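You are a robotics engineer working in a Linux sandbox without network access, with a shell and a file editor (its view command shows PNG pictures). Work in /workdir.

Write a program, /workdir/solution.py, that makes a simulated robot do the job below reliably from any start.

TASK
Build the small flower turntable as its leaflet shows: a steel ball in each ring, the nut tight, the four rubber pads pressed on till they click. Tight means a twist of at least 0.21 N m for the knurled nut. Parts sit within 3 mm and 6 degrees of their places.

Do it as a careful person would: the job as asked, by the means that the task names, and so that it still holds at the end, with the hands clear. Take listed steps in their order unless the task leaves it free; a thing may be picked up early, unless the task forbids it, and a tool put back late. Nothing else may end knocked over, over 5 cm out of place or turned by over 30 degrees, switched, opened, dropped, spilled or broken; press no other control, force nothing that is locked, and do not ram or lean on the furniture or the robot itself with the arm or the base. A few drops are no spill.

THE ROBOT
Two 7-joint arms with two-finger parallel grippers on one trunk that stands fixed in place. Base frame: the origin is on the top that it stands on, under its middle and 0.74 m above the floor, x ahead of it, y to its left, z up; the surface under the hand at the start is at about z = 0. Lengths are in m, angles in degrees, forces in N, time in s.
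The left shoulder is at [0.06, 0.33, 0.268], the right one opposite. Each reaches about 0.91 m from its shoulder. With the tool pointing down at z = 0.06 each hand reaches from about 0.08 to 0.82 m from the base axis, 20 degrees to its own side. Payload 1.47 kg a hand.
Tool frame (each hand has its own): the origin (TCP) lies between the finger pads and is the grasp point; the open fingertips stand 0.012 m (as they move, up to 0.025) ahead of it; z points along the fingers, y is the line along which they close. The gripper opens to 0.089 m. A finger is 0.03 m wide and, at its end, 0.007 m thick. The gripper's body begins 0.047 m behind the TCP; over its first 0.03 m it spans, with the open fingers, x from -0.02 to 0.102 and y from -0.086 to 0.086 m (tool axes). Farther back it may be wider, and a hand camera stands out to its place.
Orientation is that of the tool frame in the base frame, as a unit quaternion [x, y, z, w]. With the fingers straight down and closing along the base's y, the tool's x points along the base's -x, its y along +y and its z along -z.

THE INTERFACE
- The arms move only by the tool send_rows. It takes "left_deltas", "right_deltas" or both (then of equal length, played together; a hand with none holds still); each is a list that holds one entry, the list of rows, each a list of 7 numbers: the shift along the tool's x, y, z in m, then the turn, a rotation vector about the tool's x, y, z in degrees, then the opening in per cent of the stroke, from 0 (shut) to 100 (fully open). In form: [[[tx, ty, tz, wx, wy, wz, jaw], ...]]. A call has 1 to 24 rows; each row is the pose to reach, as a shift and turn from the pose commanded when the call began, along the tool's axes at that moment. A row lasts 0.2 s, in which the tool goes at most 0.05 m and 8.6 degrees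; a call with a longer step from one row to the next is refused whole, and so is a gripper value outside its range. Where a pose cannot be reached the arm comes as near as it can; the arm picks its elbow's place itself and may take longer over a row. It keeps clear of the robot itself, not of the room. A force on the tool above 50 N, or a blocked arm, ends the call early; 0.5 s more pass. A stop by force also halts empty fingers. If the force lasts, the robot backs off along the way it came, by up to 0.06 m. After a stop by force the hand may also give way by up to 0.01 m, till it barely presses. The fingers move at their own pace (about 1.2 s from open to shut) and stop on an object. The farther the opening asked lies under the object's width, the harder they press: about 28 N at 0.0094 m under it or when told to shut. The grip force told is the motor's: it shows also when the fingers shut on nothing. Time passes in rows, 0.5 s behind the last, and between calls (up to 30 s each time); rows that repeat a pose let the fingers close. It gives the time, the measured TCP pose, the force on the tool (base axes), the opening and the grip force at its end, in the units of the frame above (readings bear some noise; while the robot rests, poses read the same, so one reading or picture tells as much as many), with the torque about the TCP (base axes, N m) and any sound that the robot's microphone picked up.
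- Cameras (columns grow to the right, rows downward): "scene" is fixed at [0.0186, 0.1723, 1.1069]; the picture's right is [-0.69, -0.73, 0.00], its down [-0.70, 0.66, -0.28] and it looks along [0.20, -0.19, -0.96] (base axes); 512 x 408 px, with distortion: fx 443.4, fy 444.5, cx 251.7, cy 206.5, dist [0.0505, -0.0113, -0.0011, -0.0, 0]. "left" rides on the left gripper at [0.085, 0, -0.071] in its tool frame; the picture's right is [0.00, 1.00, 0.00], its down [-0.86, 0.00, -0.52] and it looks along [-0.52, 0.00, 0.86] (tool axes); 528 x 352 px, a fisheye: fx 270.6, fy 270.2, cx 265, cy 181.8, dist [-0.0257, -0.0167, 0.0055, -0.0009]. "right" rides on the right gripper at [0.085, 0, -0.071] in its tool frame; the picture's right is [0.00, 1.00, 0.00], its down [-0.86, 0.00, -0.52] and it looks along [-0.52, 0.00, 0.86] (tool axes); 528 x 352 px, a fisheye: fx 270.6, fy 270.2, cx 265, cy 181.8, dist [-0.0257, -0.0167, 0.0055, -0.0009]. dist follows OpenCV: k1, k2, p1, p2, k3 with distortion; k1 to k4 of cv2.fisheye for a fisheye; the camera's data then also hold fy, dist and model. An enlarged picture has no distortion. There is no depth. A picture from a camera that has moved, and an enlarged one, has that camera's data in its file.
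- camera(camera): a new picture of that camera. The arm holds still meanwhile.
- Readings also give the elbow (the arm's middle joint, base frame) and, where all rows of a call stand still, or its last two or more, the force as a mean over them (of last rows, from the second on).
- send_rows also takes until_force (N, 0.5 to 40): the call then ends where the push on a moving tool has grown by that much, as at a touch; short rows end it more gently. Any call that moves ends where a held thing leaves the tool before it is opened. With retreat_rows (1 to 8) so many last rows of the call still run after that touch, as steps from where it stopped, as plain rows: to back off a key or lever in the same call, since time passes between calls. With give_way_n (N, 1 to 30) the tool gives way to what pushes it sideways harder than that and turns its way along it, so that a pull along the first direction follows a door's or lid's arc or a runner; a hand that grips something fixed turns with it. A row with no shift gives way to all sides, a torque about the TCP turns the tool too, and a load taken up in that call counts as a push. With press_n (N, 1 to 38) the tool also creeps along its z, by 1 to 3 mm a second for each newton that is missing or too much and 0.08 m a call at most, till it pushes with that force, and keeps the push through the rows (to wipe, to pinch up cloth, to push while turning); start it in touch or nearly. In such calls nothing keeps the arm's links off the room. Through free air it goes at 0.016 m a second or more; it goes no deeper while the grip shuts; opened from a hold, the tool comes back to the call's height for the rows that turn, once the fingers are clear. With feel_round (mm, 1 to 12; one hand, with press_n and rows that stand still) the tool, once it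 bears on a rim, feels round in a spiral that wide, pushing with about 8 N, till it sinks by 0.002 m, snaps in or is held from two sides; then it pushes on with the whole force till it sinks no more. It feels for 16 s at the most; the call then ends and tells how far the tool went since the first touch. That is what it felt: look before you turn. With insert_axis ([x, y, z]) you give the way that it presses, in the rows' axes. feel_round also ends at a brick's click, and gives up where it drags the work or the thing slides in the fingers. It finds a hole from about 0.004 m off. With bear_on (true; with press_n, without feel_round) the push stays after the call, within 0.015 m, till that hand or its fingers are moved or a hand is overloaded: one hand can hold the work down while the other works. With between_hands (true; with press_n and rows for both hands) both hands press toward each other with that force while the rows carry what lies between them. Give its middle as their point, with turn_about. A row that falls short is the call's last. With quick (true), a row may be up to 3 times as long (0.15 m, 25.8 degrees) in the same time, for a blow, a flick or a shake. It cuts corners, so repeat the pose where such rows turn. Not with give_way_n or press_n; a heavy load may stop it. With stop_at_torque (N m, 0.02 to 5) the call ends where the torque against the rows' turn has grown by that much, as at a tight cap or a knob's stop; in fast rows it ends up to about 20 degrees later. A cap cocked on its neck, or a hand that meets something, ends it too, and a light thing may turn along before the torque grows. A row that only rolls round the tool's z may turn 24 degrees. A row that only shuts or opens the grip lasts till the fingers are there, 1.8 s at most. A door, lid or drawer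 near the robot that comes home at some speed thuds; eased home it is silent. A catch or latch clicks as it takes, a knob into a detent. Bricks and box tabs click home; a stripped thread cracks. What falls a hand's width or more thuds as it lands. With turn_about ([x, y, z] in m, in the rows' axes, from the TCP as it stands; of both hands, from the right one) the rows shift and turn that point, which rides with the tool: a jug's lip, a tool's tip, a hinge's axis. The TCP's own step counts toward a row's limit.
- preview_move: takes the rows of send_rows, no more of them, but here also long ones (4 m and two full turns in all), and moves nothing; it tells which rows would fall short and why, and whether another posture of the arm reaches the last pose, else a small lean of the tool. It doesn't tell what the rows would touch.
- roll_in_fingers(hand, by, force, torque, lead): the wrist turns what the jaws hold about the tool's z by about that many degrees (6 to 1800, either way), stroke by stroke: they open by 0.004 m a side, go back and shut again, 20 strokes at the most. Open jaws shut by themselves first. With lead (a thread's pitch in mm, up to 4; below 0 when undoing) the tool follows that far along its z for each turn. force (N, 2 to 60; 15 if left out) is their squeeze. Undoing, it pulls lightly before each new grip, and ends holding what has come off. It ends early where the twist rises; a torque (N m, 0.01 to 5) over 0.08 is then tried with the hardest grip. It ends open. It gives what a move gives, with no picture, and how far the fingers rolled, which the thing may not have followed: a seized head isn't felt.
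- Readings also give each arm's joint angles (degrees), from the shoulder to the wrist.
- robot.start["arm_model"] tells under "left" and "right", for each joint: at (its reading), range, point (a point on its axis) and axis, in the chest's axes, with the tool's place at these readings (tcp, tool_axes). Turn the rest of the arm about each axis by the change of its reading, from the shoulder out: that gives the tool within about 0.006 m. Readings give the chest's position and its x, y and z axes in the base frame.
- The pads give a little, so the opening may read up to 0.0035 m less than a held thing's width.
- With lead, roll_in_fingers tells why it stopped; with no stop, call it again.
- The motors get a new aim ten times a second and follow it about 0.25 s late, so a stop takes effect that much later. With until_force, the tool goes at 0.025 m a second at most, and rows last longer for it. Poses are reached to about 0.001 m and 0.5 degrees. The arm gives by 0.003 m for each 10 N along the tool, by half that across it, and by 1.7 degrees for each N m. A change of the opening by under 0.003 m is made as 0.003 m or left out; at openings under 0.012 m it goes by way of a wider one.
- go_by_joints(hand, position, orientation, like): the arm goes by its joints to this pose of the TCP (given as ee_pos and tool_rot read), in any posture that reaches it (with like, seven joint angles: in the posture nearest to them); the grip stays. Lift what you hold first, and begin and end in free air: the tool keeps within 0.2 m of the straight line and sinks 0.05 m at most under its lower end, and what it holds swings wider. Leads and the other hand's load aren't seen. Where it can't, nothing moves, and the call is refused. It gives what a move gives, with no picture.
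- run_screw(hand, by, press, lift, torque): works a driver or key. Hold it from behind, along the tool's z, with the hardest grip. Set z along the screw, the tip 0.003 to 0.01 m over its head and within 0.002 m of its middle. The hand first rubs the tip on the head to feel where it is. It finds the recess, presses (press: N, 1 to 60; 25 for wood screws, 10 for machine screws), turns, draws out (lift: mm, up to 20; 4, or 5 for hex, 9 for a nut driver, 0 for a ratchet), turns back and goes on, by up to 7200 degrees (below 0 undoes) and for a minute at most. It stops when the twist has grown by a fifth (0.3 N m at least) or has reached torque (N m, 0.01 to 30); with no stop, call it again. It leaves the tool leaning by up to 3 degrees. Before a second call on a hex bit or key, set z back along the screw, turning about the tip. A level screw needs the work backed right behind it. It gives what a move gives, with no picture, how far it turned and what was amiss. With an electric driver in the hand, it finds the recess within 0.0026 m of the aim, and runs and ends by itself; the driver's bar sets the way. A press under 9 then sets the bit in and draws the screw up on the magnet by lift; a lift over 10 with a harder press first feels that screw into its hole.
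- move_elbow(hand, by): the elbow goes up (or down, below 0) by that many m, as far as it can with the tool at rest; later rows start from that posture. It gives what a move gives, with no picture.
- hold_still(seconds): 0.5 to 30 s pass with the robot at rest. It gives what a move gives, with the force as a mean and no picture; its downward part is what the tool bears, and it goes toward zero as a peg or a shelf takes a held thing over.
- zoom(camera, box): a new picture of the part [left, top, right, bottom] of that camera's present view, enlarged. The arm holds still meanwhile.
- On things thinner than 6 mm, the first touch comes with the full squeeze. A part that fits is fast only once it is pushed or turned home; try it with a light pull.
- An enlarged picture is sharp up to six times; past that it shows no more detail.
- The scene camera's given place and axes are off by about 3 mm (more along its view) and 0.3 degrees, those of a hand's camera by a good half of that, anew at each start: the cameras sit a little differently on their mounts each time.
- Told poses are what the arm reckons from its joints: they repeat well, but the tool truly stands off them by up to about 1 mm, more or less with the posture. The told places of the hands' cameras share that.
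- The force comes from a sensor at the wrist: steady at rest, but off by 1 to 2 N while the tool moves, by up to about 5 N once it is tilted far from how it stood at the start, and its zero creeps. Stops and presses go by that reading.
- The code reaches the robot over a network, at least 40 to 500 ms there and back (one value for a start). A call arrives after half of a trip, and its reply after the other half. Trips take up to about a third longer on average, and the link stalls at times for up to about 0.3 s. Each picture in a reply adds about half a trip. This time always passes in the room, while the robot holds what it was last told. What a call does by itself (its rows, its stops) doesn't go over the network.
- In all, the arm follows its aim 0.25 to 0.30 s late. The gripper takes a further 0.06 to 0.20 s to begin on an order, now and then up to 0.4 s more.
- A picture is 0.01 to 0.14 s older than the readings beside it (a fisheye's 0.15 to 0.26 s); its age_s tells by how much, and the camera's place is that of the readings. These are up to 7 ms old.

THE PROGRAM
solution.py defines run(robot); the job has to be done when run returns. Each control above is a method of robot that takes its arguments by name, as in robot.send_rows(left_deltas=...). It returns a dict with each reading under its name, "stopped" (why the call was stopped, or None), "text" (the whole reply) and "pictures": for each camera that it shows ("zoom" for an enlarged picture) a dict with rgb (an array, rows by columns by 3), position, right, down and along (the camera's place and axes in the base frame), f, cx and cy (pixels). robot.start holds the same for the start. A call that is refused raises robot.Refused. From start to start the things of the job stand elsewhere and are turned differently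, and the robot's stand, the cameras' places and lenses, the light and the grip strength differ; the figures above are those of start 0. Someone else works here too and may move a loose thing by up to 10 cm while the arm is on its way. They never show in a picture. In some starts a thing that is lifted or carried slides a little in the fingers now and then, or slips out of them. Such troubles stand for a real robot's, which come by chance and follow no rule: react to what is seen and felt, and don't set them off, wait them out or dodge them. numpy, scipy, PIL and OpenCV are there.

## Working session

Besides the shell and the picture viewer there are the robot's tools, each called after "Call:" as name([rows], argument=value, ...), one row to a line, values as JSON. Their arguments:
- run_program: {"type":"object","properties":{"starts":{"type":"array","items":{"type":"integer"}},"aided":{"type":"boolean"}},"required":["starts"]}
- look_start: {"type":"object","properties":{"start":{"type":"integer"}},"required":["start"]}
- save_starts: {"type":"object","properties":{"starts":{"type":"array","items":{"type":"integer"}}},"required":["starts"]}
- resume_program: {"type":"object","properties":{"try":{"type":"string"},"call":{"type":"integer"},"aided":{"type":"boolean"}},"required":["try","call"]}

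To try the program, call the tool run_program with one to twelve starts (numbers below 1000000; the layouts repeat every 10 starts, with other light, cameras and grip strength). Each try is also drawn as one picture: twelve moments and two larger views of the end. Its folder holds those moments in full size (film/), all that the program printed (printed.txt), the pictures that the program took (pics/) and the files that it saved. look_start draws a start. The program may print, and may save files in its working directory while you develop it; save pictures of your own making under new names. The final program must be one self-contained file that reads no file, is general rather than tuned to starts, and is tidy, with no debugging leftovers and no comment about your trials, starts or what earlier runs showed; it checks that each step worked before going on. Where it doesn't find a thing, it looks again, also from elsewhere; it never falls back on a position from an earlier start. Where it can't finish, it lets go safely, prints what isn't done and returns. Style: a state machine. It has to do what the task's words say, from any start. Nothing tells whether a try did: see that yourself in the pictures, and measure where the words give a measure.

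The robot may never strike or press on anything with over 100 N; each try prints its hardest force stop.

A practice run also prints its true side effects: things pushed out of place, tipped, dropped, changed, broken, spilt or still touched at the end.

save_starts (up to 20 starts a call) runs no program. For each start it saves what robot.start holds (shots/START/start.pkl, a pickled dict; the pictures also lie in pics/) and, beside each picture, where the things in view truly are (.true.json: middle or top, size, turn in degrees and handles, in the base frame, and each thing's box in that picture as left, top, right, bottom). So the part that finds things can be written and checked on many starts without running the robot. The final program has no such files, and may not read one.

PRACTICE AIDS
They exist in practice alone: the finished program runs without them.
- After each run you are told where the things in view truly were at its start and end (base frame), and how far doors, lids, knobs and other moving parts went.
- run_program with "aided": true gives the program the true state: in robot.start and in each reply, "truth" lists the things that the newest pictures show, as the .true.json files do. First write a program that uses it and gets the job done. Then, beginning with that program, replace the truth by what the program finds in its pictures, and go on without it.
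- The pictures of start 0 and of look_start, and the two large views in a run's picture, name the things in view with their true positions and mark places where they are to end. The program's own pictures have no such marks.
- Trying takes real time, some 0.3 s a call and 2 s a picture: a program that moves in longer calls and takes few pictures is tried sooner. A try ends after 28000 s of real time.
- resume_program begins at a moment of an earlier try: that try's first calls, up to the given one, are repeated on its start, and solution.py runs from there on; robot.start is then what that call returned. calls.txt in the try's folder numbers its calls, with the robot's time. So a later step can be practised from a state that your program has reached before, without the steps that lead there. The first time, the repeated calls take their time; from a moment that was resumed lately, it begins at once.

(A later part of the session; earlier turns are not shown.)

```bash
mkdir -p /workdir/dev; cd /workdir; cat > dev/lib0.py <<'E'
import numpy as np, cv2, pickle
from scipy.spatial.transform import Rotation as Rot
DOWN = Rot.from_quat([0,1,0,0])
def tool(yaw=0, pitch=0):
    return Rot.from_euler('z', yaw, degrees=True)*Rot.from_euler('y', -pitch, degrees=True)*DOWN
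class H:
    def __init__(s, robot, name):
        s.r=robot; s.n=name; s.upd(robot.start); s.jaw=100
    def upd(s, rep):
        s.rep=rep
        s.p=np.array(rep[s.n+'_ee_pos']); s.R=Rot.from_quat(rep[s.n+'_tool_rot'])
        s.gap=rep[s.n+'_finger_gap']; s.f=np.array(rep[s.n+'_ft_force'])
        return rep
    def go(s, p, R=None, jaw=None, step=0.04, **kw):
        R = s.R if R is None else R
        if jaw is not None: s.jaw=jaw
        while True:
            d=s.R.inv().apply(np.array(p)-s.p); w=(s.R.inv()*R).as_rotvec(degrees=True)
            n=max(1,int(np.ceil(max(np.linalg.norm(d)/step,np.linalg.norm(w)/8))))
            rows=[[*map(float,d*k/n),*map(float,w*k/n),s.jaw] for k in range(1,min(n,24)+1)]
            rep=s.upd(s.r.send_rows(**{s.n+'_deltas':[rows]},**kw))
            if n<=24 or rep['stopped']: return rep
def save(pic,name):
    cv2.imwrite(name+'.png',pic['rgb'][:,:,::-1])
    pickle.dump(pic,open(name+'.pkl','wb'))
E
cat dev/lib0.py > solution.py; cat >> solution.py <<'E'
def run(robot):
    L=H(robot,'left'); R=H(robot,'right')
    rep=L.go([0.40,0.05,0.30],tool(0,25))
    print(rep['text']); print(rep.keys(), rep['pictures'].keys())
    rep=robot.camera(camera='left'); save(rep['pictures']['left'],'lf')
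    print(rep['text'])
    for i,(l,t) in enumerate([(132,60),(264,60),(132,148),(264,148),(132,236),(264,236)]):
        rep=robot.zoom(camera='left',box=[l,t,l+132,t+88]); save(rep['pictures']['zoom'],f'z{i}')
    print(rep['text']); print({k:v for k,v in rep['pictures']['zoom'].items() if k!='rgb'},rep['pictures']['zoom']['rgb'].shape)
E
```

```text
(no output)
```

Call:
run_program(starts=[0])

```text
start 0: the program ran to its end; ended at 2 s after 8 calls; force stops 0; side effects: none; picture: runs/002_start0/film.png
truly, at the start (base frame, m): green spindle base middle [0.258, 0.118, 0.035], turned -81.0 degrees; brass bush middle [0.428, 0.004, 0.015], turned -106.0 degrees; ball cage middle [0.259, -0.103, 0.005], turned -79.0 degrees; steel ball middle [0.149, -0.256, 0.019], turned -95.0 degrees; steel ball middle [0.191, -0.26, 0.019], turned -95.0 degrees; steel ball middle [0.233, -0.263, 0.019], turned -95.0 degrees; steel ball middle [0.275, -0.267, 0.019], turned -95.0 degrees; steel ball middle [0.146, -0.298, 0.019], turned -95.0 degrees; steel ball middle [0.188, -0.302, 0.019], turned -95.0 degrees; steel ball middle [0.229, -0.305, 0.019], turned -95.0 degrees; steel ball middle [0.271, -0.309, 0.019], turned -95.0 degrees; plywood disc middle [0.265, 0.382, 0.012], turned -100.0 degrees; thick washer middle [0.422, -0.065, 0.004], turned -100.0 degrees; knurled nut middle [0.429, -0.149, 0.006], turned -58.0 degrees; rubber pad middle [0.402, 0.201, 0.013], turned -77.0 degrees; rubber pad middle [0.446, 0.329, 0.013], turned -95.0 degrees
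truly, at the end (base frame, m): green spindle base middle [0.258, 0.118, 0.035], turned -81.0 degrees; brass bush middle [0.428, 0.004, 0.015], turned -106.0 degrees; ball cage middle [0.259, -0.103, 0.005], turned -79.0 degrees; steel ball middle [0.149, -0.256, 0.019], turned -95.0 degrees; steel ball middle [0.191, -0.26, 0.019], turned -95.0 degrees; steel ball middle [0.233, -0.263, 0.019], turned -95.0 degrees; steel ball middle [0.275, -0.267, 0.019], turned -95.0 degrees; steel ball middle [0.146, -0.298, 0.019], turned -95.0 degrees; steel ball middle [0.188, -0.302, 0.019], turned -95.0 degrees; steel ball middle [0.229, -0.305, 0.019], turned -95.0 degrees; steel ball middle [0.271, -0.309, 0.019], turned -95.0 degrees; plywood disc middle [0.265, 0.382, 0.012], turned -100.0 degrees; thick washer middle [0.422, -0.065, 0.004], turned -100.0 degrees; knurled nut middle [0.429, -0.149, 0.006], turned -58.0 degrees; rubber pad middle [0.402, 0.201, 0.013], turned -77.0 degrees; rubber pad middle [0.446, 0.329, 0.013], turned -95.0 degrees
time: 1.4
left_ee_pos: [0.4001, 0.0494, 0.3001]
left_tool_rot: [0.0, 0.976, 0.002, 0.216]
left_ft_force: [0.2, 0.2, 0.0]
left_moment: [-0.01, 0.03, 0.0]
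left_finger_gap: 0.0888
left_gripper_force: 0.0
left_joint angles: [55.3, -20.4, -7.0, 131.6, -26.1, 54.4, -119.0]
left_elbow: [0.0347, 0.3768, 0.5611]
right_ee_pos: [0.4188, -0.1974, 0.2614]
right_tool_rot: [0.0, 1.0, 0.0, 0.001]
right_ft_force: [-0.1, 0.0, 0.1]
right_moment: [0.0, -0.02, 0.0]
right_finger_gap: 0.0888
right_gripper_force: 0.1
right_joint angles: [34.3, -18.5, -12.5, 129.7, -4.3, 68.4, -156.0]
right_elbow: [0.0299, -0.3639, 0.5619]
left joints allow a turn about the tool's z of: [60.0, -350.0]
chest position: [0.0001, -0.0, 0.2681]
chest axes: [[1.0, 0.0, 0.0], [0.0, 1.0, 0.0], [0.0, 0.0, 1.0]]
dict_keys(['stopped', 'text', 'time', 'left_ee_pos', 'left_tool_rot', 'left_ft_force', 'left_moment', 'left_finger_gap', 'left_gripper_force', 'left_joint angles', 'left_elbow', 'right_ee_pos', 'right_tool_rot', 'right_ft_force', 'right_moment', 'right_finger_gap', 'right_gripper_force', 'right_joint angles', 'right_elbow', "left joints allow a turn about the tool's z of", 'chest position', 'chest axes', 'pictures']) dict_keys([])
taken
3.21 times; it has an f, cx and cy of its own
{'position': array([0.2931, 0.0495, 0.3279]), 'right': array([0.0012, 1.    , 0.0022]), 'down': array([ 0.5549, -0.0025,  0.8319]), 'along': array([ 8.319e-01,  2.000e-04, -5.549e-01]), 'f': 869.5, 'cx': 3.3, 'cy': -109.7, 'age_s': 0.207} (528, 528, 3)
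```

```bash
cd /workdir; ls -R runs/002_start0; cat runs/002_start0/calls.txt; python3 -c "
from PIL import Image
W=Image.new('RGB',(528*2,528*3))
for i in range(6):
    im=Image.open(f'runs/002_start0/z{i}.png');print(im.size)
    W.paste(im,(528*(i%2),528*(i//2)))
W.rotate(180).save('/tmp/m.png')
"
```

```text
runs/002_start0:
calls.txt
film
film.png
lf.pkl
lf.png
pics
printed.txt
solution.py
z0.pkl
z0.png
z1.pkl
z1.png
z2.pkl
z2.png
z3.pkl
z3.png
z4.pkl
z4.png
z5.pkl
z5.png

runs/002_start0/film:
00_0s.png
01_0s.png
02_0s.png
03_0s.png
04_0s.png
05_0s.png
06_2s.png
07_2s.png
08_2s.png
09_2s.png
10_2s.png
11_2s.png

runs/002_start0/pics:
000_left.json
000_left.png
000_right.json
000_right.png
000_scene.json
000_scene.png
002_left.json
002_left.png
003_zoom.json
003_zoom.png
004_zoom.json
004_zoom.png
005_zoom.json
005_zoom.png
006_zoom.json
006_zoom.png
007_zoom.json
007_zoom.png
008_zoom.json
008_zoom.png
1 1.4 s send_rows
2 1.4 s camera
3 1.5 s zoom
4 1.6 s zoom
5 1.7 s zoom
6 1.8 s zoom
7 1.9 s zoom
8 2.0 s zoom
(528, 528)
(528, 528)
(528, 528)
(528, 528)
(528, 528)
(528, 528)
```

View /tmp/m.png

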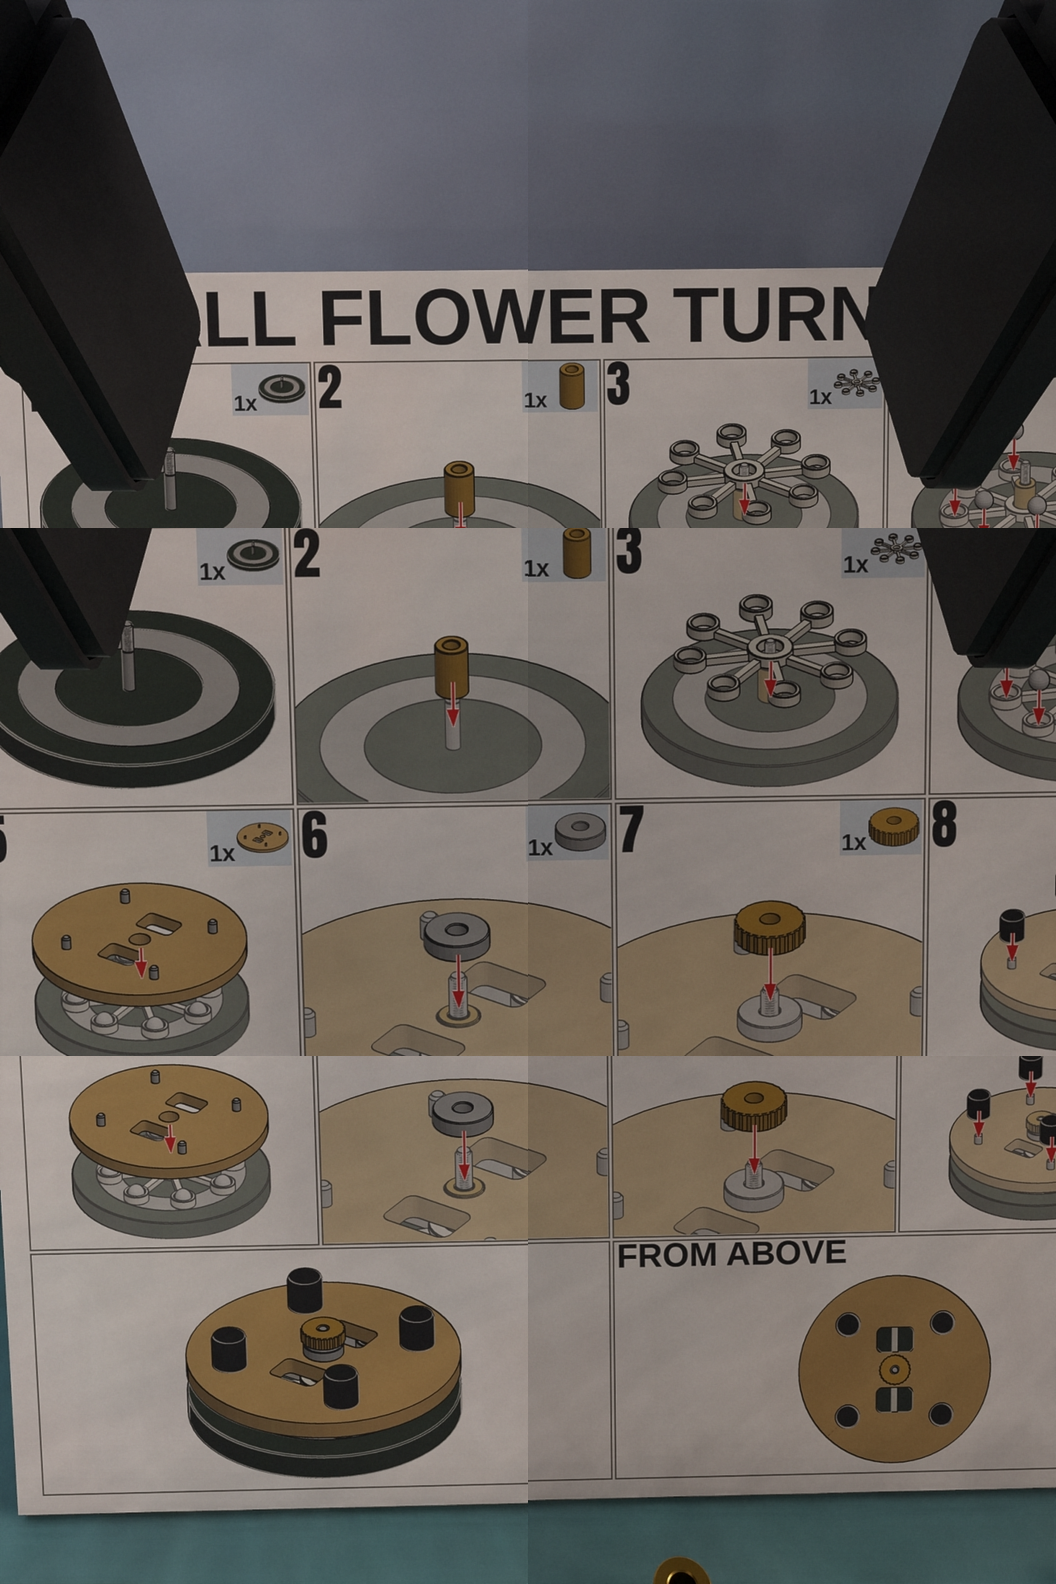

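```bash
cd /workdir; cat >> dev/lib0.py <<'E'
def project(pic,P):
    P=np.atleast_2d(P)-pic['position']
    c=np.stack([P@pic['right'],P@pic['down'],P@pic['along']],1)
    x,y=c[:,0]/c[:,2],c[:,1]/c[:,2]
    m=pic.get('model')
    if m=='fisheye':
        r=np.hypot(c[:,0],c[:,1]);th=np.arctan2(r,c[:,2]);k=pic['dist']
        td=th*(1+k[0]*th**2+k[1]*th**4+k[2]*th**6+k[3]*th**8)
        x,y=c[:,0]*td/np.maximum(r,1e-9),c[:,1]*td/np.maximum(r,1e-9)
    elif m=='radial':
        k=pic['dist'];r2=x*x+y*y;g=1+k[0]*r2+k[1]*r2**2+k[4]*r2**3
        x,y=x*g+2*k[2]*x*y+k[3]*(r2+2*x*x),y*g+k[2]*(r2+2*y*y)+2*k[3]*x*y
    return np.stack([pic['cx']+pic['f']*x,pic['cy']+pic.get('fy',pic['f'])*y],1)
def zoom_at(robot,cam,pic,P,half,name=None):
    u,v=project(pic,P)[0]
    u=np.clip(u,half,528-half);v=np.clip(v,half,352-half)
    rep=robot.zoom(camera=cam,box=[int(u-half),int(v-half),int(u+half),int(v+half)])
    z=rep['pictures']['zoom']
    if name: save(z,name)
    return z
E
cat dev/lib0.py > solution.py; cat >> solution.py <<'E'
def run(robot):
    L=H(robot,'left'); R=H(robot,'right')
    print(robot.start['truth'])
    def look(h,P,name,halves,back=0.03,z=0.10,pitch=0):
        h.go([h.p[0],h.p[1],0.25])
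        h.go([P[0]-back,P[1],0.25],tool(0,pitch))
        h.go([P[0]-back,P[1],z],tool(0,pitch))
        rep=robot.camera(camera=h.n); pic=rep['pictures'][h.n]; save(pic,name)
        for i,k in enumerate(halves):
            zoom_at(robot,h.n,pic,P,k,name+f'_z{i}')
        return rep
    rep=look(L,[0.258,0.118,0.045],'base',[140,44],z=0.13)
    print(rep['truth'])
    look(L,[0.265,0.382,0.012],'disc',[150,80],z=0.12,back=0.0)
    look(L,[0.402,0.201,0.013],'pad',[40],z=0.07)
    look(R,[0.259,-0.103,0.005],'cage',[140,50],z=0.09,back=0.0)
    look(R,[0.428,0.004,0.015],'bush',[40],z=0.07)
    look(R,[0.422,-0.065,0.004],'washer',[40],z=0.06)
    look(R,[0.429,-0.149,0.006],'nut',[40],z=0.06)
    look(R,[0.23,-0.285,0.019],'balls',[140,50],z=0.10,back=0.0)
    R.go([0.3,-0.3,0.3])
    L.go([0.3,0.2,0.3])
    L.go([0.36,0.0,0.25],tool(0,10))
    rep=robot.camera(camera='left'); save(rep['pictures']['left'],'lf')
    zoom_at(robot,'left',rep['pictures']['left'],[0.62,-0.08,0.12],60,'leaf')
E
```

```text
(no output)
```

Call:
run_program(starts=[0], aided=true)

```text
start 0: the program ran to its end; ended at 44 s after 49 calls; force stops 0; side effects: none; picture: runs/003_start0/film.png
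truly, at the start (base frame, m): green spindle base middle [0.258, 0.118, 0.035], turned -81.0 degrees; brass bush middle [0.428, 0.004, 0.015], turned -106.0 degrees; ball cage middle [0.259, -0.103, 0.005], turned -79.0 degrees; steel ball middle [0.149, -0.256, 0.019], turned -95.0 degrees; steel ball middle [0.191, -0.26, 0.019], turned -95.0 degrees; steel ball middle [0.233, -0.263, 0.019], turned -95.0 degrees; steel ball middle [0.275, -0.267, 0.019], turned -95.0 degrees; steel ball middle [0.146, -0.298, 0.019], turned -95.0 degrees; steel ball middle [0.188, -0.302, 0.019], turned -95.0 degrees; steel ball middle [0.229, -0.305, 0.019], turned -95.0 degrees; steel ball middle [0.271, -0.309, 0.019], turned -95.0 degrees; plywood disc middle [0.265, 0.382, 0.012], turned -100.0 degrees; thick washer middle [0.422, -0.065, 0.004], turned -100.0 degrees; knurled nut middle [0.429, -0.149, 0.006], turned -58.0 degrees; rubber pad middle [0.402, 0.201, 0.013], turned -77.0 degrees; rubber pad middle [0.446, 0.329, 0.013], turned -95.0 degrees
truly, at the end (base frame, m): green spindle base middle [0.258, 0.118, 0.035], turned -81.0 degrees; brass bush middle [0.428, 0.004, 0.015], turned -106.0 degrees; ball cage middle [0.259, -0.103, 0.005], turned -79.0 degrees; steel ball middle [0.149, -0.256, 0.019], turned -95.0 degrees; steel ball middle [0.191, -0.26, 0.019], turned -95.0 degrees; steel ball middle [0.233, -0.263, 0.019], turned -95.0 degrees; steel ball middle [0.275, -0.267, 0.019], turned -95.0 degrees; steel ball middle [0.146, -0.298, 0.019], turned -95.0 degrees; steel ball middle [0.188, -0.302, 0.019], turned -95.0 degrees; steel ball middle [0.229, -0.305, 0.019], turned -95.0 degrees; steel ball middle [0.271, -0.309, 0.019], turned -95.0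 degrees; plywood disc middle [0.265, 0.382, 0.012], turned -100.0 degrees; thick washer middle [0.422, -0.065, 0.004], turned -100.0 degrees; knurled nut middle [0.429, -0.149, 0.006], turned -58.0 degrees; rubber pad middle [0.402, 0.201, 0.013], turned -77.0 degrees; rubber pad middle [0.446, 0.329, 0.013], turned -95.0 degrees
024, 0.025], 'yaw': -77.0, 'tilt': 0, 'foot_top_z': [0.0, 0.025]}, {'name': 'rubber pad', 'centre': [0.446, 0.329, 0.013], 'size': [0.024, 0.024, 0.025], 'yaw': -95.0, 'tilt': 0, 'foot_top_z': [0.0, 0.025]}]
[{'name': 'green spindle base', 'centre': [0.258, 0.118, 0.035], 'size': [0.19, 0.19, 0.069], 'yaw': -81.0, 'tilt': 0, 'foot_top_z': [0.0, 0.069]}, {'name': 'brass bush', 'centre': [0.428, 0.004, 0.015], 'size': [0.018, 0.018, 0.029], 'yaw': -106.0, 'tilt': 0, 'foot_top_z': [0.0, 0.029]}, {'name': 'ball cage', 'centre': [0.259, -0.103, 0.005], 'size': [0.144, 0.144, 0.009], 'yaw': -79.0, 'tilt': 0, 'foot_top_z': [0.0, 0.009]}, {'name': 'steel ball', 'centre': [0.149, -0.256, 0.019], 'size': [0.016, 0.016, 0.016], 'yaw': -95.0, 'tilt': 0, 'foot_top_z': [0.011, 0.027]}, {'name': 'steel ball', 'centre': [0.191, -0.26, 0.019], 'size': [0.016, 0.016, 0.016], 'yaw': -95.0, 'tilt': 0, 'foot_top_z': [0.011, 0.027]}, {'name': 'steel ball', 'centre': [0.233, -0.263, 0.019], 'size': [0.016, 0.016, 0.016], 'yaw': -95.0, 'tilt': 0, 'foot_top_z': [0.011, 0.027]}, {'name': 'steel ball', 'centre': [0.275, -0.267, 0.019], 'size': [0.016, 0.016, 0.016], 'yaw': -95.0, 'tilt': 0, 'foot_top_z': [0.011, 0.027]}, {'name': 'steel ball', 'centre': [0.146, -0.298, 0.019], 'size': [0.016, 0.016, 0.016], 'yaw': -95.0, 'tilt': 0, 'foot_top_z': [0.011, 0.027]}, {'name': 'steel ball', 'centre': [0.188, -0.302, 0.019], 'size': [0.016, 0.016, 0.016], 'yaw': -95.0, 'tilt':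 0, 'foot_top_z': [0.011, 0.027]}, {'name': 'steel ball', 'centre': [0.229, -0.305, 0.019], 'size': [0.016, 0.016, 0.016], 'yaw': -95.0, 'tilt': 0, 'foot_top_z': [0.011, 0.027]}, {'name': 'steel ball', 'centre': [0.271, -0.309, 0.019], 'size': [0.016, 0.016, 0.016], 'yaw': -95.0, 'tilt': 0, 'foot_top_z': [0.011, 0.027]}, {'name': 'plywood disc', 'centre': [0.265, 0.382, 0.012], 'size': [0.19, 0.19, 0.023], 'yaw': -100.0, 'tilt': 0, 'foot_top_z': [0.0, 0.023]}, {'name': 'thick washer', 'centre': [0.422, -0.065, 0.004], 'size': [0.028, 0.028, 0.008], 'yaw': -100.0, 'tilt': 0, 'foot_top_z': [0.0, 0.008]}, {'name': 'knurled nut', 'centre': [0.429, -0.149, 0.006], 'size': [0.03, 0.03, 0.012], 'yaw': -58.0, 'tilt': 0, 'foot_top_z': [0.0, 0.012]}, {'name': 'rubber pad', 'centre': [0.402, 0.201, 0.013], 'size': [0.024, 0.024, 0.025], 'yaw': -77.0, 'tilt': 0, 'foot_top_z': [0.0, 0.025]}, {'name': 'rubber pad', 'centre': [0.446, 0.329, 0.013], 'size': [0.024, 0.024, 0.025], 'yaw': -95.0, 'tilt': 0, 'foot_top_z': [0.0, 0.025]}]
```

Call:
look_start(start=3)

```text
time: 0.0
left_ee_pos: [0.5087, 0.0581, 0.2669]
left_tool_rot: [0.001, 1.0, 0.0, 0.0]
left_ft_force: [0.0, 0.0, 0.0]
left_moment: [0.0, 0.0, 0.0]
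left_finger_gap: 0.0887
left_gripper_force: 0.1
left_joint angles: [5.6, 10.4, 28.1, 99.2, -5.1, 71.7, -145.2]
left_elbow: [0.1561, 0.2962, 0.5482]
right_ee_pos: [0.4784, -0.414, 0.3287]
right_tool_rot: [0.0, 1.0, 0.0, 0.0]
right_ft_force: [0.0, 0.0, 0.0]
right_moment: [0.0, 0.0, 0.0]
right_finger_gap: 0.0887
right_gripper_force: 0.1
right_joint angles: [-57.5, -14.0, 40.7, 111.2, 9.3, 79.6, 160.6]
right_elbow: [0.0719, -0.284, 0.5621]
chest position: [0.0, -0.0001, 0.2679]
chest axes: [[1.0, 0.0, 0.0], [0.0, 1.0, 0.0], [0.0, 0.0, 1.0]]
pictures: runs/004_start3/pics/000_scene.png, runs/004_start3/pics/000_right.png, runs/004_start3/pics/000_left.png
```

```bash
cd /workdir; cat > dev/mont.py <<'E'
import sys
from PIL import Image, ImageDraw
import numpy as np
def mont(files,out,cols=3,gain=1.0,size=528):
    rows=(len(files)+cols-1)//cols
    ims=[Image.open(f).convert('RGB') for f in files]
    ims=[im.resize((size,int(im.height*size/im.width))) for im in ims]
    h=max(im.height for im in ims)
    W=Image.new('RGB',(size*cols,h*rows))
    for i,(f,im) in enumerate(zip(files,ims)):
        if gain!=1: im=Image.fromarray((255*(np.array(im)/255.)**(1/gain)).astype('uint8'))
        ImageDraw.Draw(im).text((3,3),f.split('/')[-1],fill=(255,255,0))
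        W.paste(im,(size*(i%cols),h*(i//cols)))
    W.save(out)
if __name__=='__main__':
    mont(sys.argv[5:],sys.argv[1],int(sys.argv[2]),float(sys.argv[3]),int(sys.argv[4]))
E
cd runs/003_start0; python3 ../../dev/mont.py /tmp/m1.png 3 1.3 528 base.png base_z0.png base_z1.png disc.png disc_z0.png disc_z1.png;  python3 ../../dev/mont.py /tmp/m2.png 3 1.3 528 pad_z0.png cage_z0.png cage_z1.png bush_z0.png washer_z0.png nut_z0.png balls_z0.png balls_z1.png leaf.png
```

```text
(no output)
```

View /tmp/m1.png

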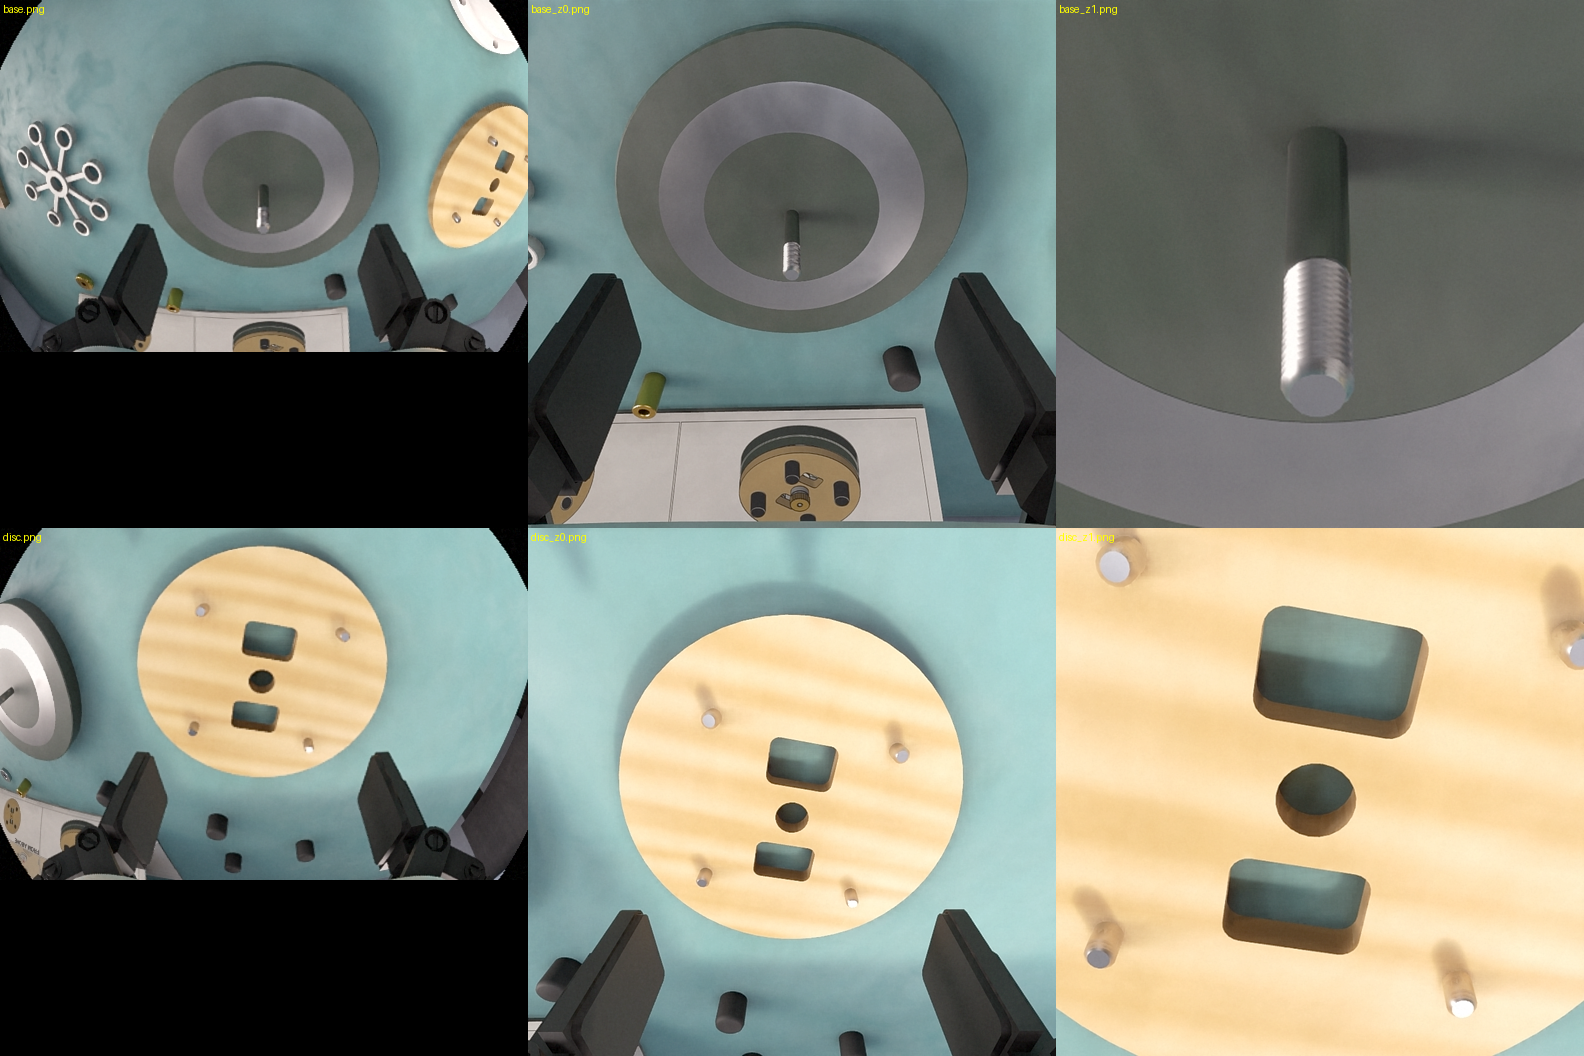

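View /tmp/m2.png

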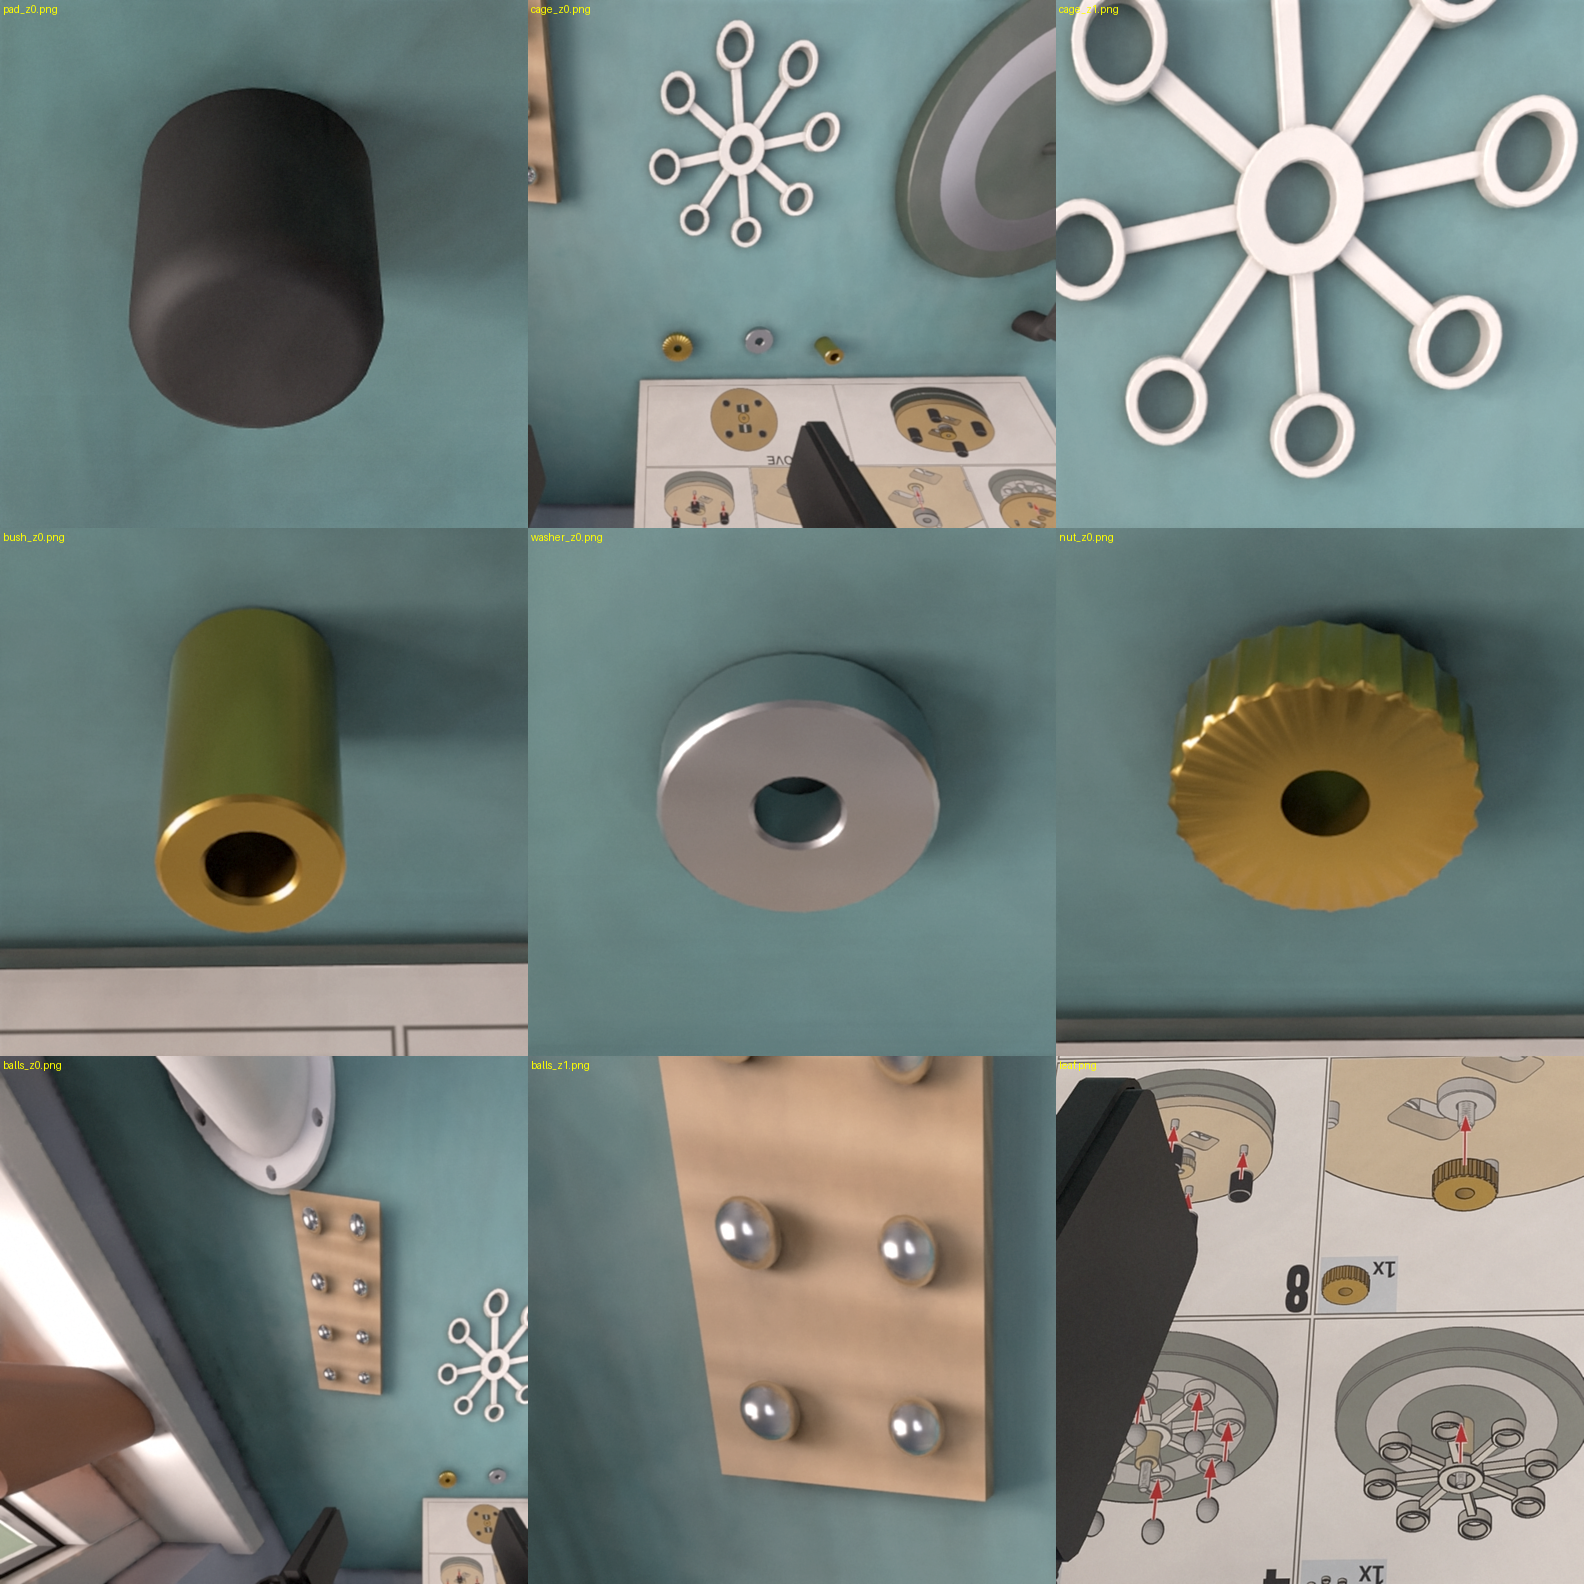

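```bash
cd /workdir; cat dev/lib0.py > solution.py; cat >> solution.py <<'E'
def pv(h,*targets):
    rows=[]
    for p,R in targets:
        d=h.R.inv().apply(np.array(p)-h.p); w=(h.R.inv()*R).as_rotvec(degrees=True)
        rows.append([*map(float,d),*map(float,w),h.jaw])
    try:
        rep=h.r.preview_move(**{h.n+'_deltas':[rows]})
    except h.r.Refused as e:
        return 'REFUSED '+str(e)
    return rep
def run(robot):
    L=H(robot,'left'); R=H(robot,'right')
    L.go([0.35,0.40,0.30])
    rep=pv(R,([0.259,-0.103,0.25],tool()),([0.259,-0.103,0.03],tool()))
    print({k:v for k,v in rep.items()})
    for P in ([0.146,-0.298],[0.188,-0.302],[0.229,-0.305],[0.271,-0.309],[0.149,-0.12]):
        for yaw in (0,-90,90,150):
            rep=pv(R,([0.35,-0.3,0.15],tool(yaw)),([*P,0.15],tool(yaw)),([*P,0.04],tool(yaw)))
            print('R',P,yaw,rep['text'][:420])
    R.go([0.35,-0.6,0.35])
    for P in ([0.146,-0.298],[0.188,-0.302]):
        for yaw in (0,-90,90,150):
            rep=pv(L,([0.35,0.1,0.25],tool(yaw)),([0.35,-0.25,0.15],tool(yaw)),([*P,0.15],tool(yaw)),([*P,0.04],tool(yaw)))
            print('L',P,yaw,rep['text'][:420])
E
```

```text
(no output)
```

Call:
run_program(starts=[0])

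```text
start 0: the program ran to its end; ended at 6 s after 31 calls; force stops 0; side effects: none; picture: runs/005_start0/film.png
truly, at the start (base frame, m): green spindle base middle [0.258, 0.118, 0.035], turned -81.0 degrees; brass bush middle [0.428, 0.004, 0.015], turned -106.0 degrees; ball cage middle [0.259, -0.103, 0.005], turned -79.0 degrees; steel ball middle [0.149, -0.256, 0.019], turned -95.0 degrees; steel ball middle [0.191, -0.26, 0.019], turned -95.0 degrees; steel ball middle [0.233, -0.263, 0.019], turned -95.0 degrees; steel ball middle [0.275, -0.267, 0.019], turned -95.0 degrees; steel ball middle [0.146, -0.298, 0.019], turned -95.0 degrees; steel ball middle [0.188, -0.302, 0.019], turned -95.0 degrees; steel ball middle [0.229, -0.305, 0.019], turned -95.0 degrees; steel ball middle [0.271, -0.309, 0.019], turned -95.0 degrees; plywood disc middle [0.265, 0.382, 0.012], turned -100.0 degrees; thick washer middle [0.422, -0.065, 0.004], turned -100.0 degrees; knurled nut middle [0.429, -0.149, 0.006], turned -58.0 degrees; rubber pad middle [0.402, 0.201, 0.013], turned -77.0 degrees; rubber pad middle [0.446, 0.329, 0.013], turned -95.0 degrees
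truly, at the end (base frame, m): green spindle base middle [0.258, 0.118, 0.035], turned -81.0 degrees; brass bush middle [0.428, 0.004, 0.015], turned -106.0 degrees; ball cage middle [0.259, -0.103, 0.005], turned -79.0 degrees; steel ball middle [0.149, -0.256, 0.019], turned -95.0 degrees; steel ball middle [0.191, -0.26, 0.019], turned -95.0 degrees; steel ball middle [0.233, -0.263, 0.019], turned -95.0 degrees; steel ball middle [0.275, -0.267, 0.019], turned -95.0 degrees; steel ball middle [0.146, -0.298, 0.019], turned -95.0 degrees; steel ball middle [0.188, -0.302, 0.019], turned -95.0 degrees; steel ball middle [0.229, -0.305, 0.019], turned -95.0 degrees; steel ball middle [0.271, -0.309, 0.019], turned -95.0 degrees; plywood disc middle [0.265, 0.382, 0.012], turned -100.0 degrees; thick washer middle [0.422, -0.065, 0.004], turned -100.0 degrees; knurled nut middle [0.429, -0.149, 0.006], turned -58.0 degrees; rubber pad middle [0.402, 0.201, 0.013], turned -77.0 degrees; rubber pad middle [0.446, 0.329, 0.013], turned -95.0 degrees
 row is in reach
R [0.271, -0.309] 90 right hand would fall short: row 1, 2, 3 (row 1: joint 2, 7 at its end (1 is at the shoulder); short by 0.034 m and 18.0 degrees; another posture of the arm reaches the last pose)
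R [0.271, -0.309] 150 right hand would fall short: row 1, 2, 3 (row 1: joint 2, 7 at its end (1 is at the shoulder); short by 0.08 m and 73.0 degrees; another posture of the arm reaches the last pose)
R [0.149, -0.12] 0 every row is in reach
R [0.149, -0.12] -90 every row is in reach
R [0.149, -0.12] 90 right hand would fall short: row 1, 2 (row 1: joint 2, 7 at its end (1 is at the shoulder); short by 0.034 m and 18.0 degrees; another posture of the arm reaches the last pose)
R [0.149, -0.12] 150 right hand would fall short: row 1, 2, 3 (row 1: joint 2, 7 at its end (1 is at the shoulder); short by 0.08 m and 73.0 degrees; another posture of the arm reaches the last pose)
L [0.146, -0.298] 0 left hand would fall short: row 2, 3, 4 (row 2: the arm would meet the other arm; short by 0.08 m and 0.0 degrees; no clear posture reaches the last pose from here)
L [0.146, -0.298] -90 left hand would fall short: row 2, 3, 4 (row 2: joint 1, 7 at its end (1 is at the shoulder); short by 0.127 m and 0.0 degrees; no clear posture reaches the last pose from here)
L [0.146, -0.298] 90 left hand would fall short: row 2, 3, 4 (row 2: the arm would meet the other arm; short by 0.078 m and 0.0 degrees; no clear posture reaches the last pose from here)
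L [0.146, -0.298] 150 left hand would fall short: row 2, 3, 4 (row 2: the arm would meet the other arm; short by 0.078 m and 0.0 degrees; no clear posture reaches the last pose from here)
L [0.188, -0.302] 0 left hand would fall short: row 2, 3, 4 (row 2: the arm would meet the other arm; short by 0.08 m and 0.0 degrees; no clear posture reaches the last pose from here; it does with the tool turned by [-21.0, 21.0, 0.0] degrees about the base axes)
L [0.188, -0.302] -90 left hand would fall short: row 2, 3, 4 (row 2: joint 1, 7 at its end (1 is at the shoulder); short by 0.127 m and 0.0 degrees; no clear posture reaches the last pose from here)
L [0.188, -0.302] 90 left hand would fall short: row 2, 3, 4 (row 2: the arm would meet the other arm; short by 0.078 m and 0.0 degrees; no clear posture reaches the last pose from here)
L [0.188, -0.302] 150 left hand would fall short: row 2, 3, 4 (row 2: the arm would meet the other arm; short by 0.078 m and 0.0 degrees; another posture of the arm reaches the last pose)
```

```bash
cd /workdir; cat runs/005_start0/printed.txt
```

```text
{'stopped': None, 'text': 'every row is in reach', 'every row is in reach': '', 'pictures': {}}
R [0.146, -0.298] 0 right hand would fall short: row 2, 3 (row 2: the arm would meet the robot's body; short by 0.078 m and 0.0 degrees; no clear posture reaches the last pose from here)
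R [0.146, -0.298] -90 right hand would fall short: row 2, 3 (row 2: the arm would meet the robot's body; short by 0.061 m and 0.0 degrees; no clear posture reaches the last pose from here)
R [0.146, -0.298] 90 right hand would fall short: row 1, 2, 3 (row 1: joint 2, 7 at its end (1 is at the shoulder); short by 0.034 m and 18.0 degrees; no clear posture reaches the last pose from here)
R [0.146, -0.298] 150 right hand would fall short: row 1, 2, 3 (row 1: joint 2, 7 at its end (1 is at the shoulder); short by 0.08 m and 73.0 degrees; no clear posture reaches the last pose from here)
R [0.188, -0.302] 0 right hand would fall short: row 2, 3 (row 2: the arm would meet the robot's body; short by 0.038 m and 0.0 degrees; no clear posture reaches the last pose from here; it does with the tool turned by [-21.0, 21.0, 0.0] degrees about the base axes)
R [0.188, -0.302] -90 right hand would fall short: row 2, 3 (row 2: the arm would meet the robot's body; short by 0.02 m and 0.0 degrees; no clear posture reaches the last pose from here)
R [0.188, -0.302] 90 right hand would fall short: row 1, 2, 3 (row 1: joint 2, 7 at its end (1 is at the shoulder); short by 0.034 m and 18.0 degrees; no clear posture reaches the last pose from here)
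R [0.188, -0.302] 150 right hand would fall short: row 1, 2, 3 (row 1: joint 2, 7 at its end (1 is at the shoulder); short by 0.08 m and 73.0 degrees; another posture of the arm reaches the last pose)
R [0.229, -0.305] 0 right hand would fall short: row 3 (row 3: the arm would meet the robot's body; short by 0.099 m and 0.0 degrees; no clear posture reaches the last pose from here; it does with the tool turned by [-15.0, 0.0, 0.0] degrees about the base axes)
R [0.229, -0.305] -90 right hand would fall short: row 3 (row 3: the arm would meet the robot's body; short by 0.018 m and 0.0 degrees; another posture of the arm reaches the last pose)
R [0.229, -0.305] 90 right hand would fall short: row 1, 2, 3 (row 1: joint 2, 7 at its end (1 is at the shoulder); short by 0.034 m and 18.0 degrees; another posture of the arm reaches the last pose)
R [0.229, -0.305] 150 right hand would fall short: row 1, 2, 3 (row 1: joint 2, 7 at its end (1 is at the shoulder); short by 0.08 m and 73.0 degrees; another posture of the arm reaches the last pose)
R [0.271, -0.309] 0 every row is in reach
R [0.271, -0.309] -90 every row is in reach
R [0.271, -0.309] 90 right hand would fall short: row 1, 2, 3 (row 1: joint 2, 7 at its end (1 is at the shoulder); short by 0.034 m and 18.0 degrees; another posture of the arm reaches the last pose)
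R [0.271, -0.309] 150 right hand would fall short: row 1, 2, 3 (row 1: joint 2, 7 at its end (1 is at the shoulder); short by 0.08 m and 73.0 degrees; another posture of the arm reaches the last pose)
R [0.149, -0.12] 0 every row is in reach
R [0.149, -0.12] -90 every row is in reach
R [0.149, -0.12] 90 right hand would fall short: row 1, 2 (row 1: joint 2, 7 at its end (1 is at the shoulder); short by 0.034 m and 18.0 degrees; another posture of the arm reaches the last pose)
R [0.149, -0.12] 150 right hand would fall short: row 1, 2, 3 (row 1: joint 2, 7 at its end (1 is at the shoulder); short by 0.08 m and 73.0 degrees; another posture of the arm reaches the last pose)
L [0.146, -0.298] 0 left hand would fall short: row 2, 3, 4 (row 2: the arm would meet the other arm; short by 0.08 m and 0.0 degrees; no clear posture reaches the last pose from here)
L [0.146, -0.298] -90 left hand would fall short: row 2, 3, 4 (row 2: joint 1, 7 at its end (1 is at the shoulder); short by 0.127 m and 0.0 degrees; no clear posture reaches the last pose from here)
L [0.146, -0.298] 90 left hand would fall short: row 2, 3, 4 (row 2: the arm would meet the other arm; short by 0.078 m and 0.0 degrees; no clear posture reaches the last pose from here)
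L [0.146, -0.298] 150 left hand would fall short: row 2, 3, 4 (row 2: the arm would meet the other arm; short by 0.078 m and 0.0 degrees; no clear posture reaches the last pose from here)
L [0.188, -0.302] 0 left hand would fall short: row 2, 3, 4 (row 2: the arm would meet the other arm; short by 0.08 m and 0.0 degrees; no clear posture reaches the last pose from here; it does with the tool turned by [-21.0, 21.0, 0.0] degrees about the base axes)
L [0.188, -0.302] -90 left hand would fall short: row 2, 3, 4 (row 2: joint 1, 7 at its end (1 is at the shoulder); short by 0.127 m and 0.0 degrees; no clear posture reaches the last pose from here)
L [0.188, -0.302] 90 left hand would fall short: row 2, 3, 4 (row 2: the arm would meet the other arm; short by 0.078 m and 0.0 degrees; no clear posture reaches the last pose from here)
L [0.188, -0.302] 150 left hand would fall short: row 2, 3, 4 (row 2: the arm would meet the other arm; short by 0.078 m and 0.0 degrees; another posture of the arm reaches the last pose)
```

```bash
cd /workdir; cat >> dev/lib0.py <<'E'
import re
def pv(h,*targets,jaw=None):
    rows=[]
    for p,R in targets:
        d=h.R.inv().apply(np.array(p)-h.p); w=(h.R.inv()*R).as_rotvec(degrees=True)
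        rows.append([*map(float,d),*map(float,w),h.jaw if jaw is None else jaw])
    try:
        return h.r.preview_move(**{h.n+'_deltas':[rows]})['text']
    except h.r.Refused as e:
        return 'REFUSED '+str(e)
def lean(R,direction,ang):
    a=np.radians(direction)
    return Rot.from_rotvec(np.radians(ang)*np.array([-np.sin(a),np.cos(a),0]))*R
def short(t):
    m=re.search(r'\(row (\d+): (.*?); short by ([\d.]+) m and ([\d.]+)',t)
    return (int(m[1]),m[2][:40],float(m[3]),float(m[4])) if m else t[:60]
E
cat dev/lib0.py > solution.py; cat >> solution.py <<'E'
import time
def run(robot):
    L=H(robot,'left'); R=H(robot,'right')
    L.go([0.35,0.40,0.30])
    R.go([0.36,-0.25,0.20],tool(-90))
    print(R.rep['right_joint angles'])
    C=np.array([0.06,-0.33,0.04])
    t0=time.time()
    for jaw in (100,30):
      R.go(R.p,jaw=jaw); R.go(R.p,jaw=jaw); R.go(R.p,jaw=jaw)
      for az in ((-35,0,40) if jaw==30 else (0,)):
        e=np.array([np.cos(np.radians(az)),np.sin(np.radians(az)),0])
        for dy in (-20,-45,-90,-135,-180):
            out=[]
            for ld,ln in ((0,0),(0,10),(0,20),(0,30),(60,20),(90,25)):
                Q=lean(tool(az+dy),az+ld,ln)
                t=pv(R,(C+0.32*e+[0,0,.1],Q),(C+0.30*e,Q),(C+0.07*e,Q))
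                s=short(t)
                out.append(f'{0.07+s[2]:.3f}{"*" if "body" not in s[1] else ""}' if isinstance(s,tuple) and s[0]==3 else str(s)[:30])
            print('R',jaw,az,dy,out)
    print(time.time()-t0)
    for park in ([0.15,-0.45,0.60],):
        R.go([0.33,-0.30,0.55],tool(-90)); rep=R.go(park,tool(-110)); print(R.p,rep['right_joint angles'],rep['right_elbow'])
        L.go([0.35,0.0,0.25],tool(90),jaw=30); print(L.rep['left_joint angles'])
        for az in (-30,20,45):
          e=np.array([np.cos(np.radians(az)),np.sin(np.radians(az)),0])
          for yaw in (0,45,90,135,180,210):
            out=[]
            for ld,ln in ((0,0),(0,10),(0,20),(0,30),(45,20),(45,30),(70,30)):
                Q=lean(tool(yaw),az+ld,ln)
                t=pv(L,([0.35,-0.1,0.15],Q),(C+0.30*e,Q),(C+0.07*e,Q))
                s=short(t)
                out.append(f'{0.07+s[2]:.3f}{"*" if "other" not in s[1] else ""}' if isinstance(s,tuple) and s[0]==3 else str(s)[:20])
            print('L',az,yaw,out)
    robot.camera(camera='scene')
E
```

```text
(no output)
```

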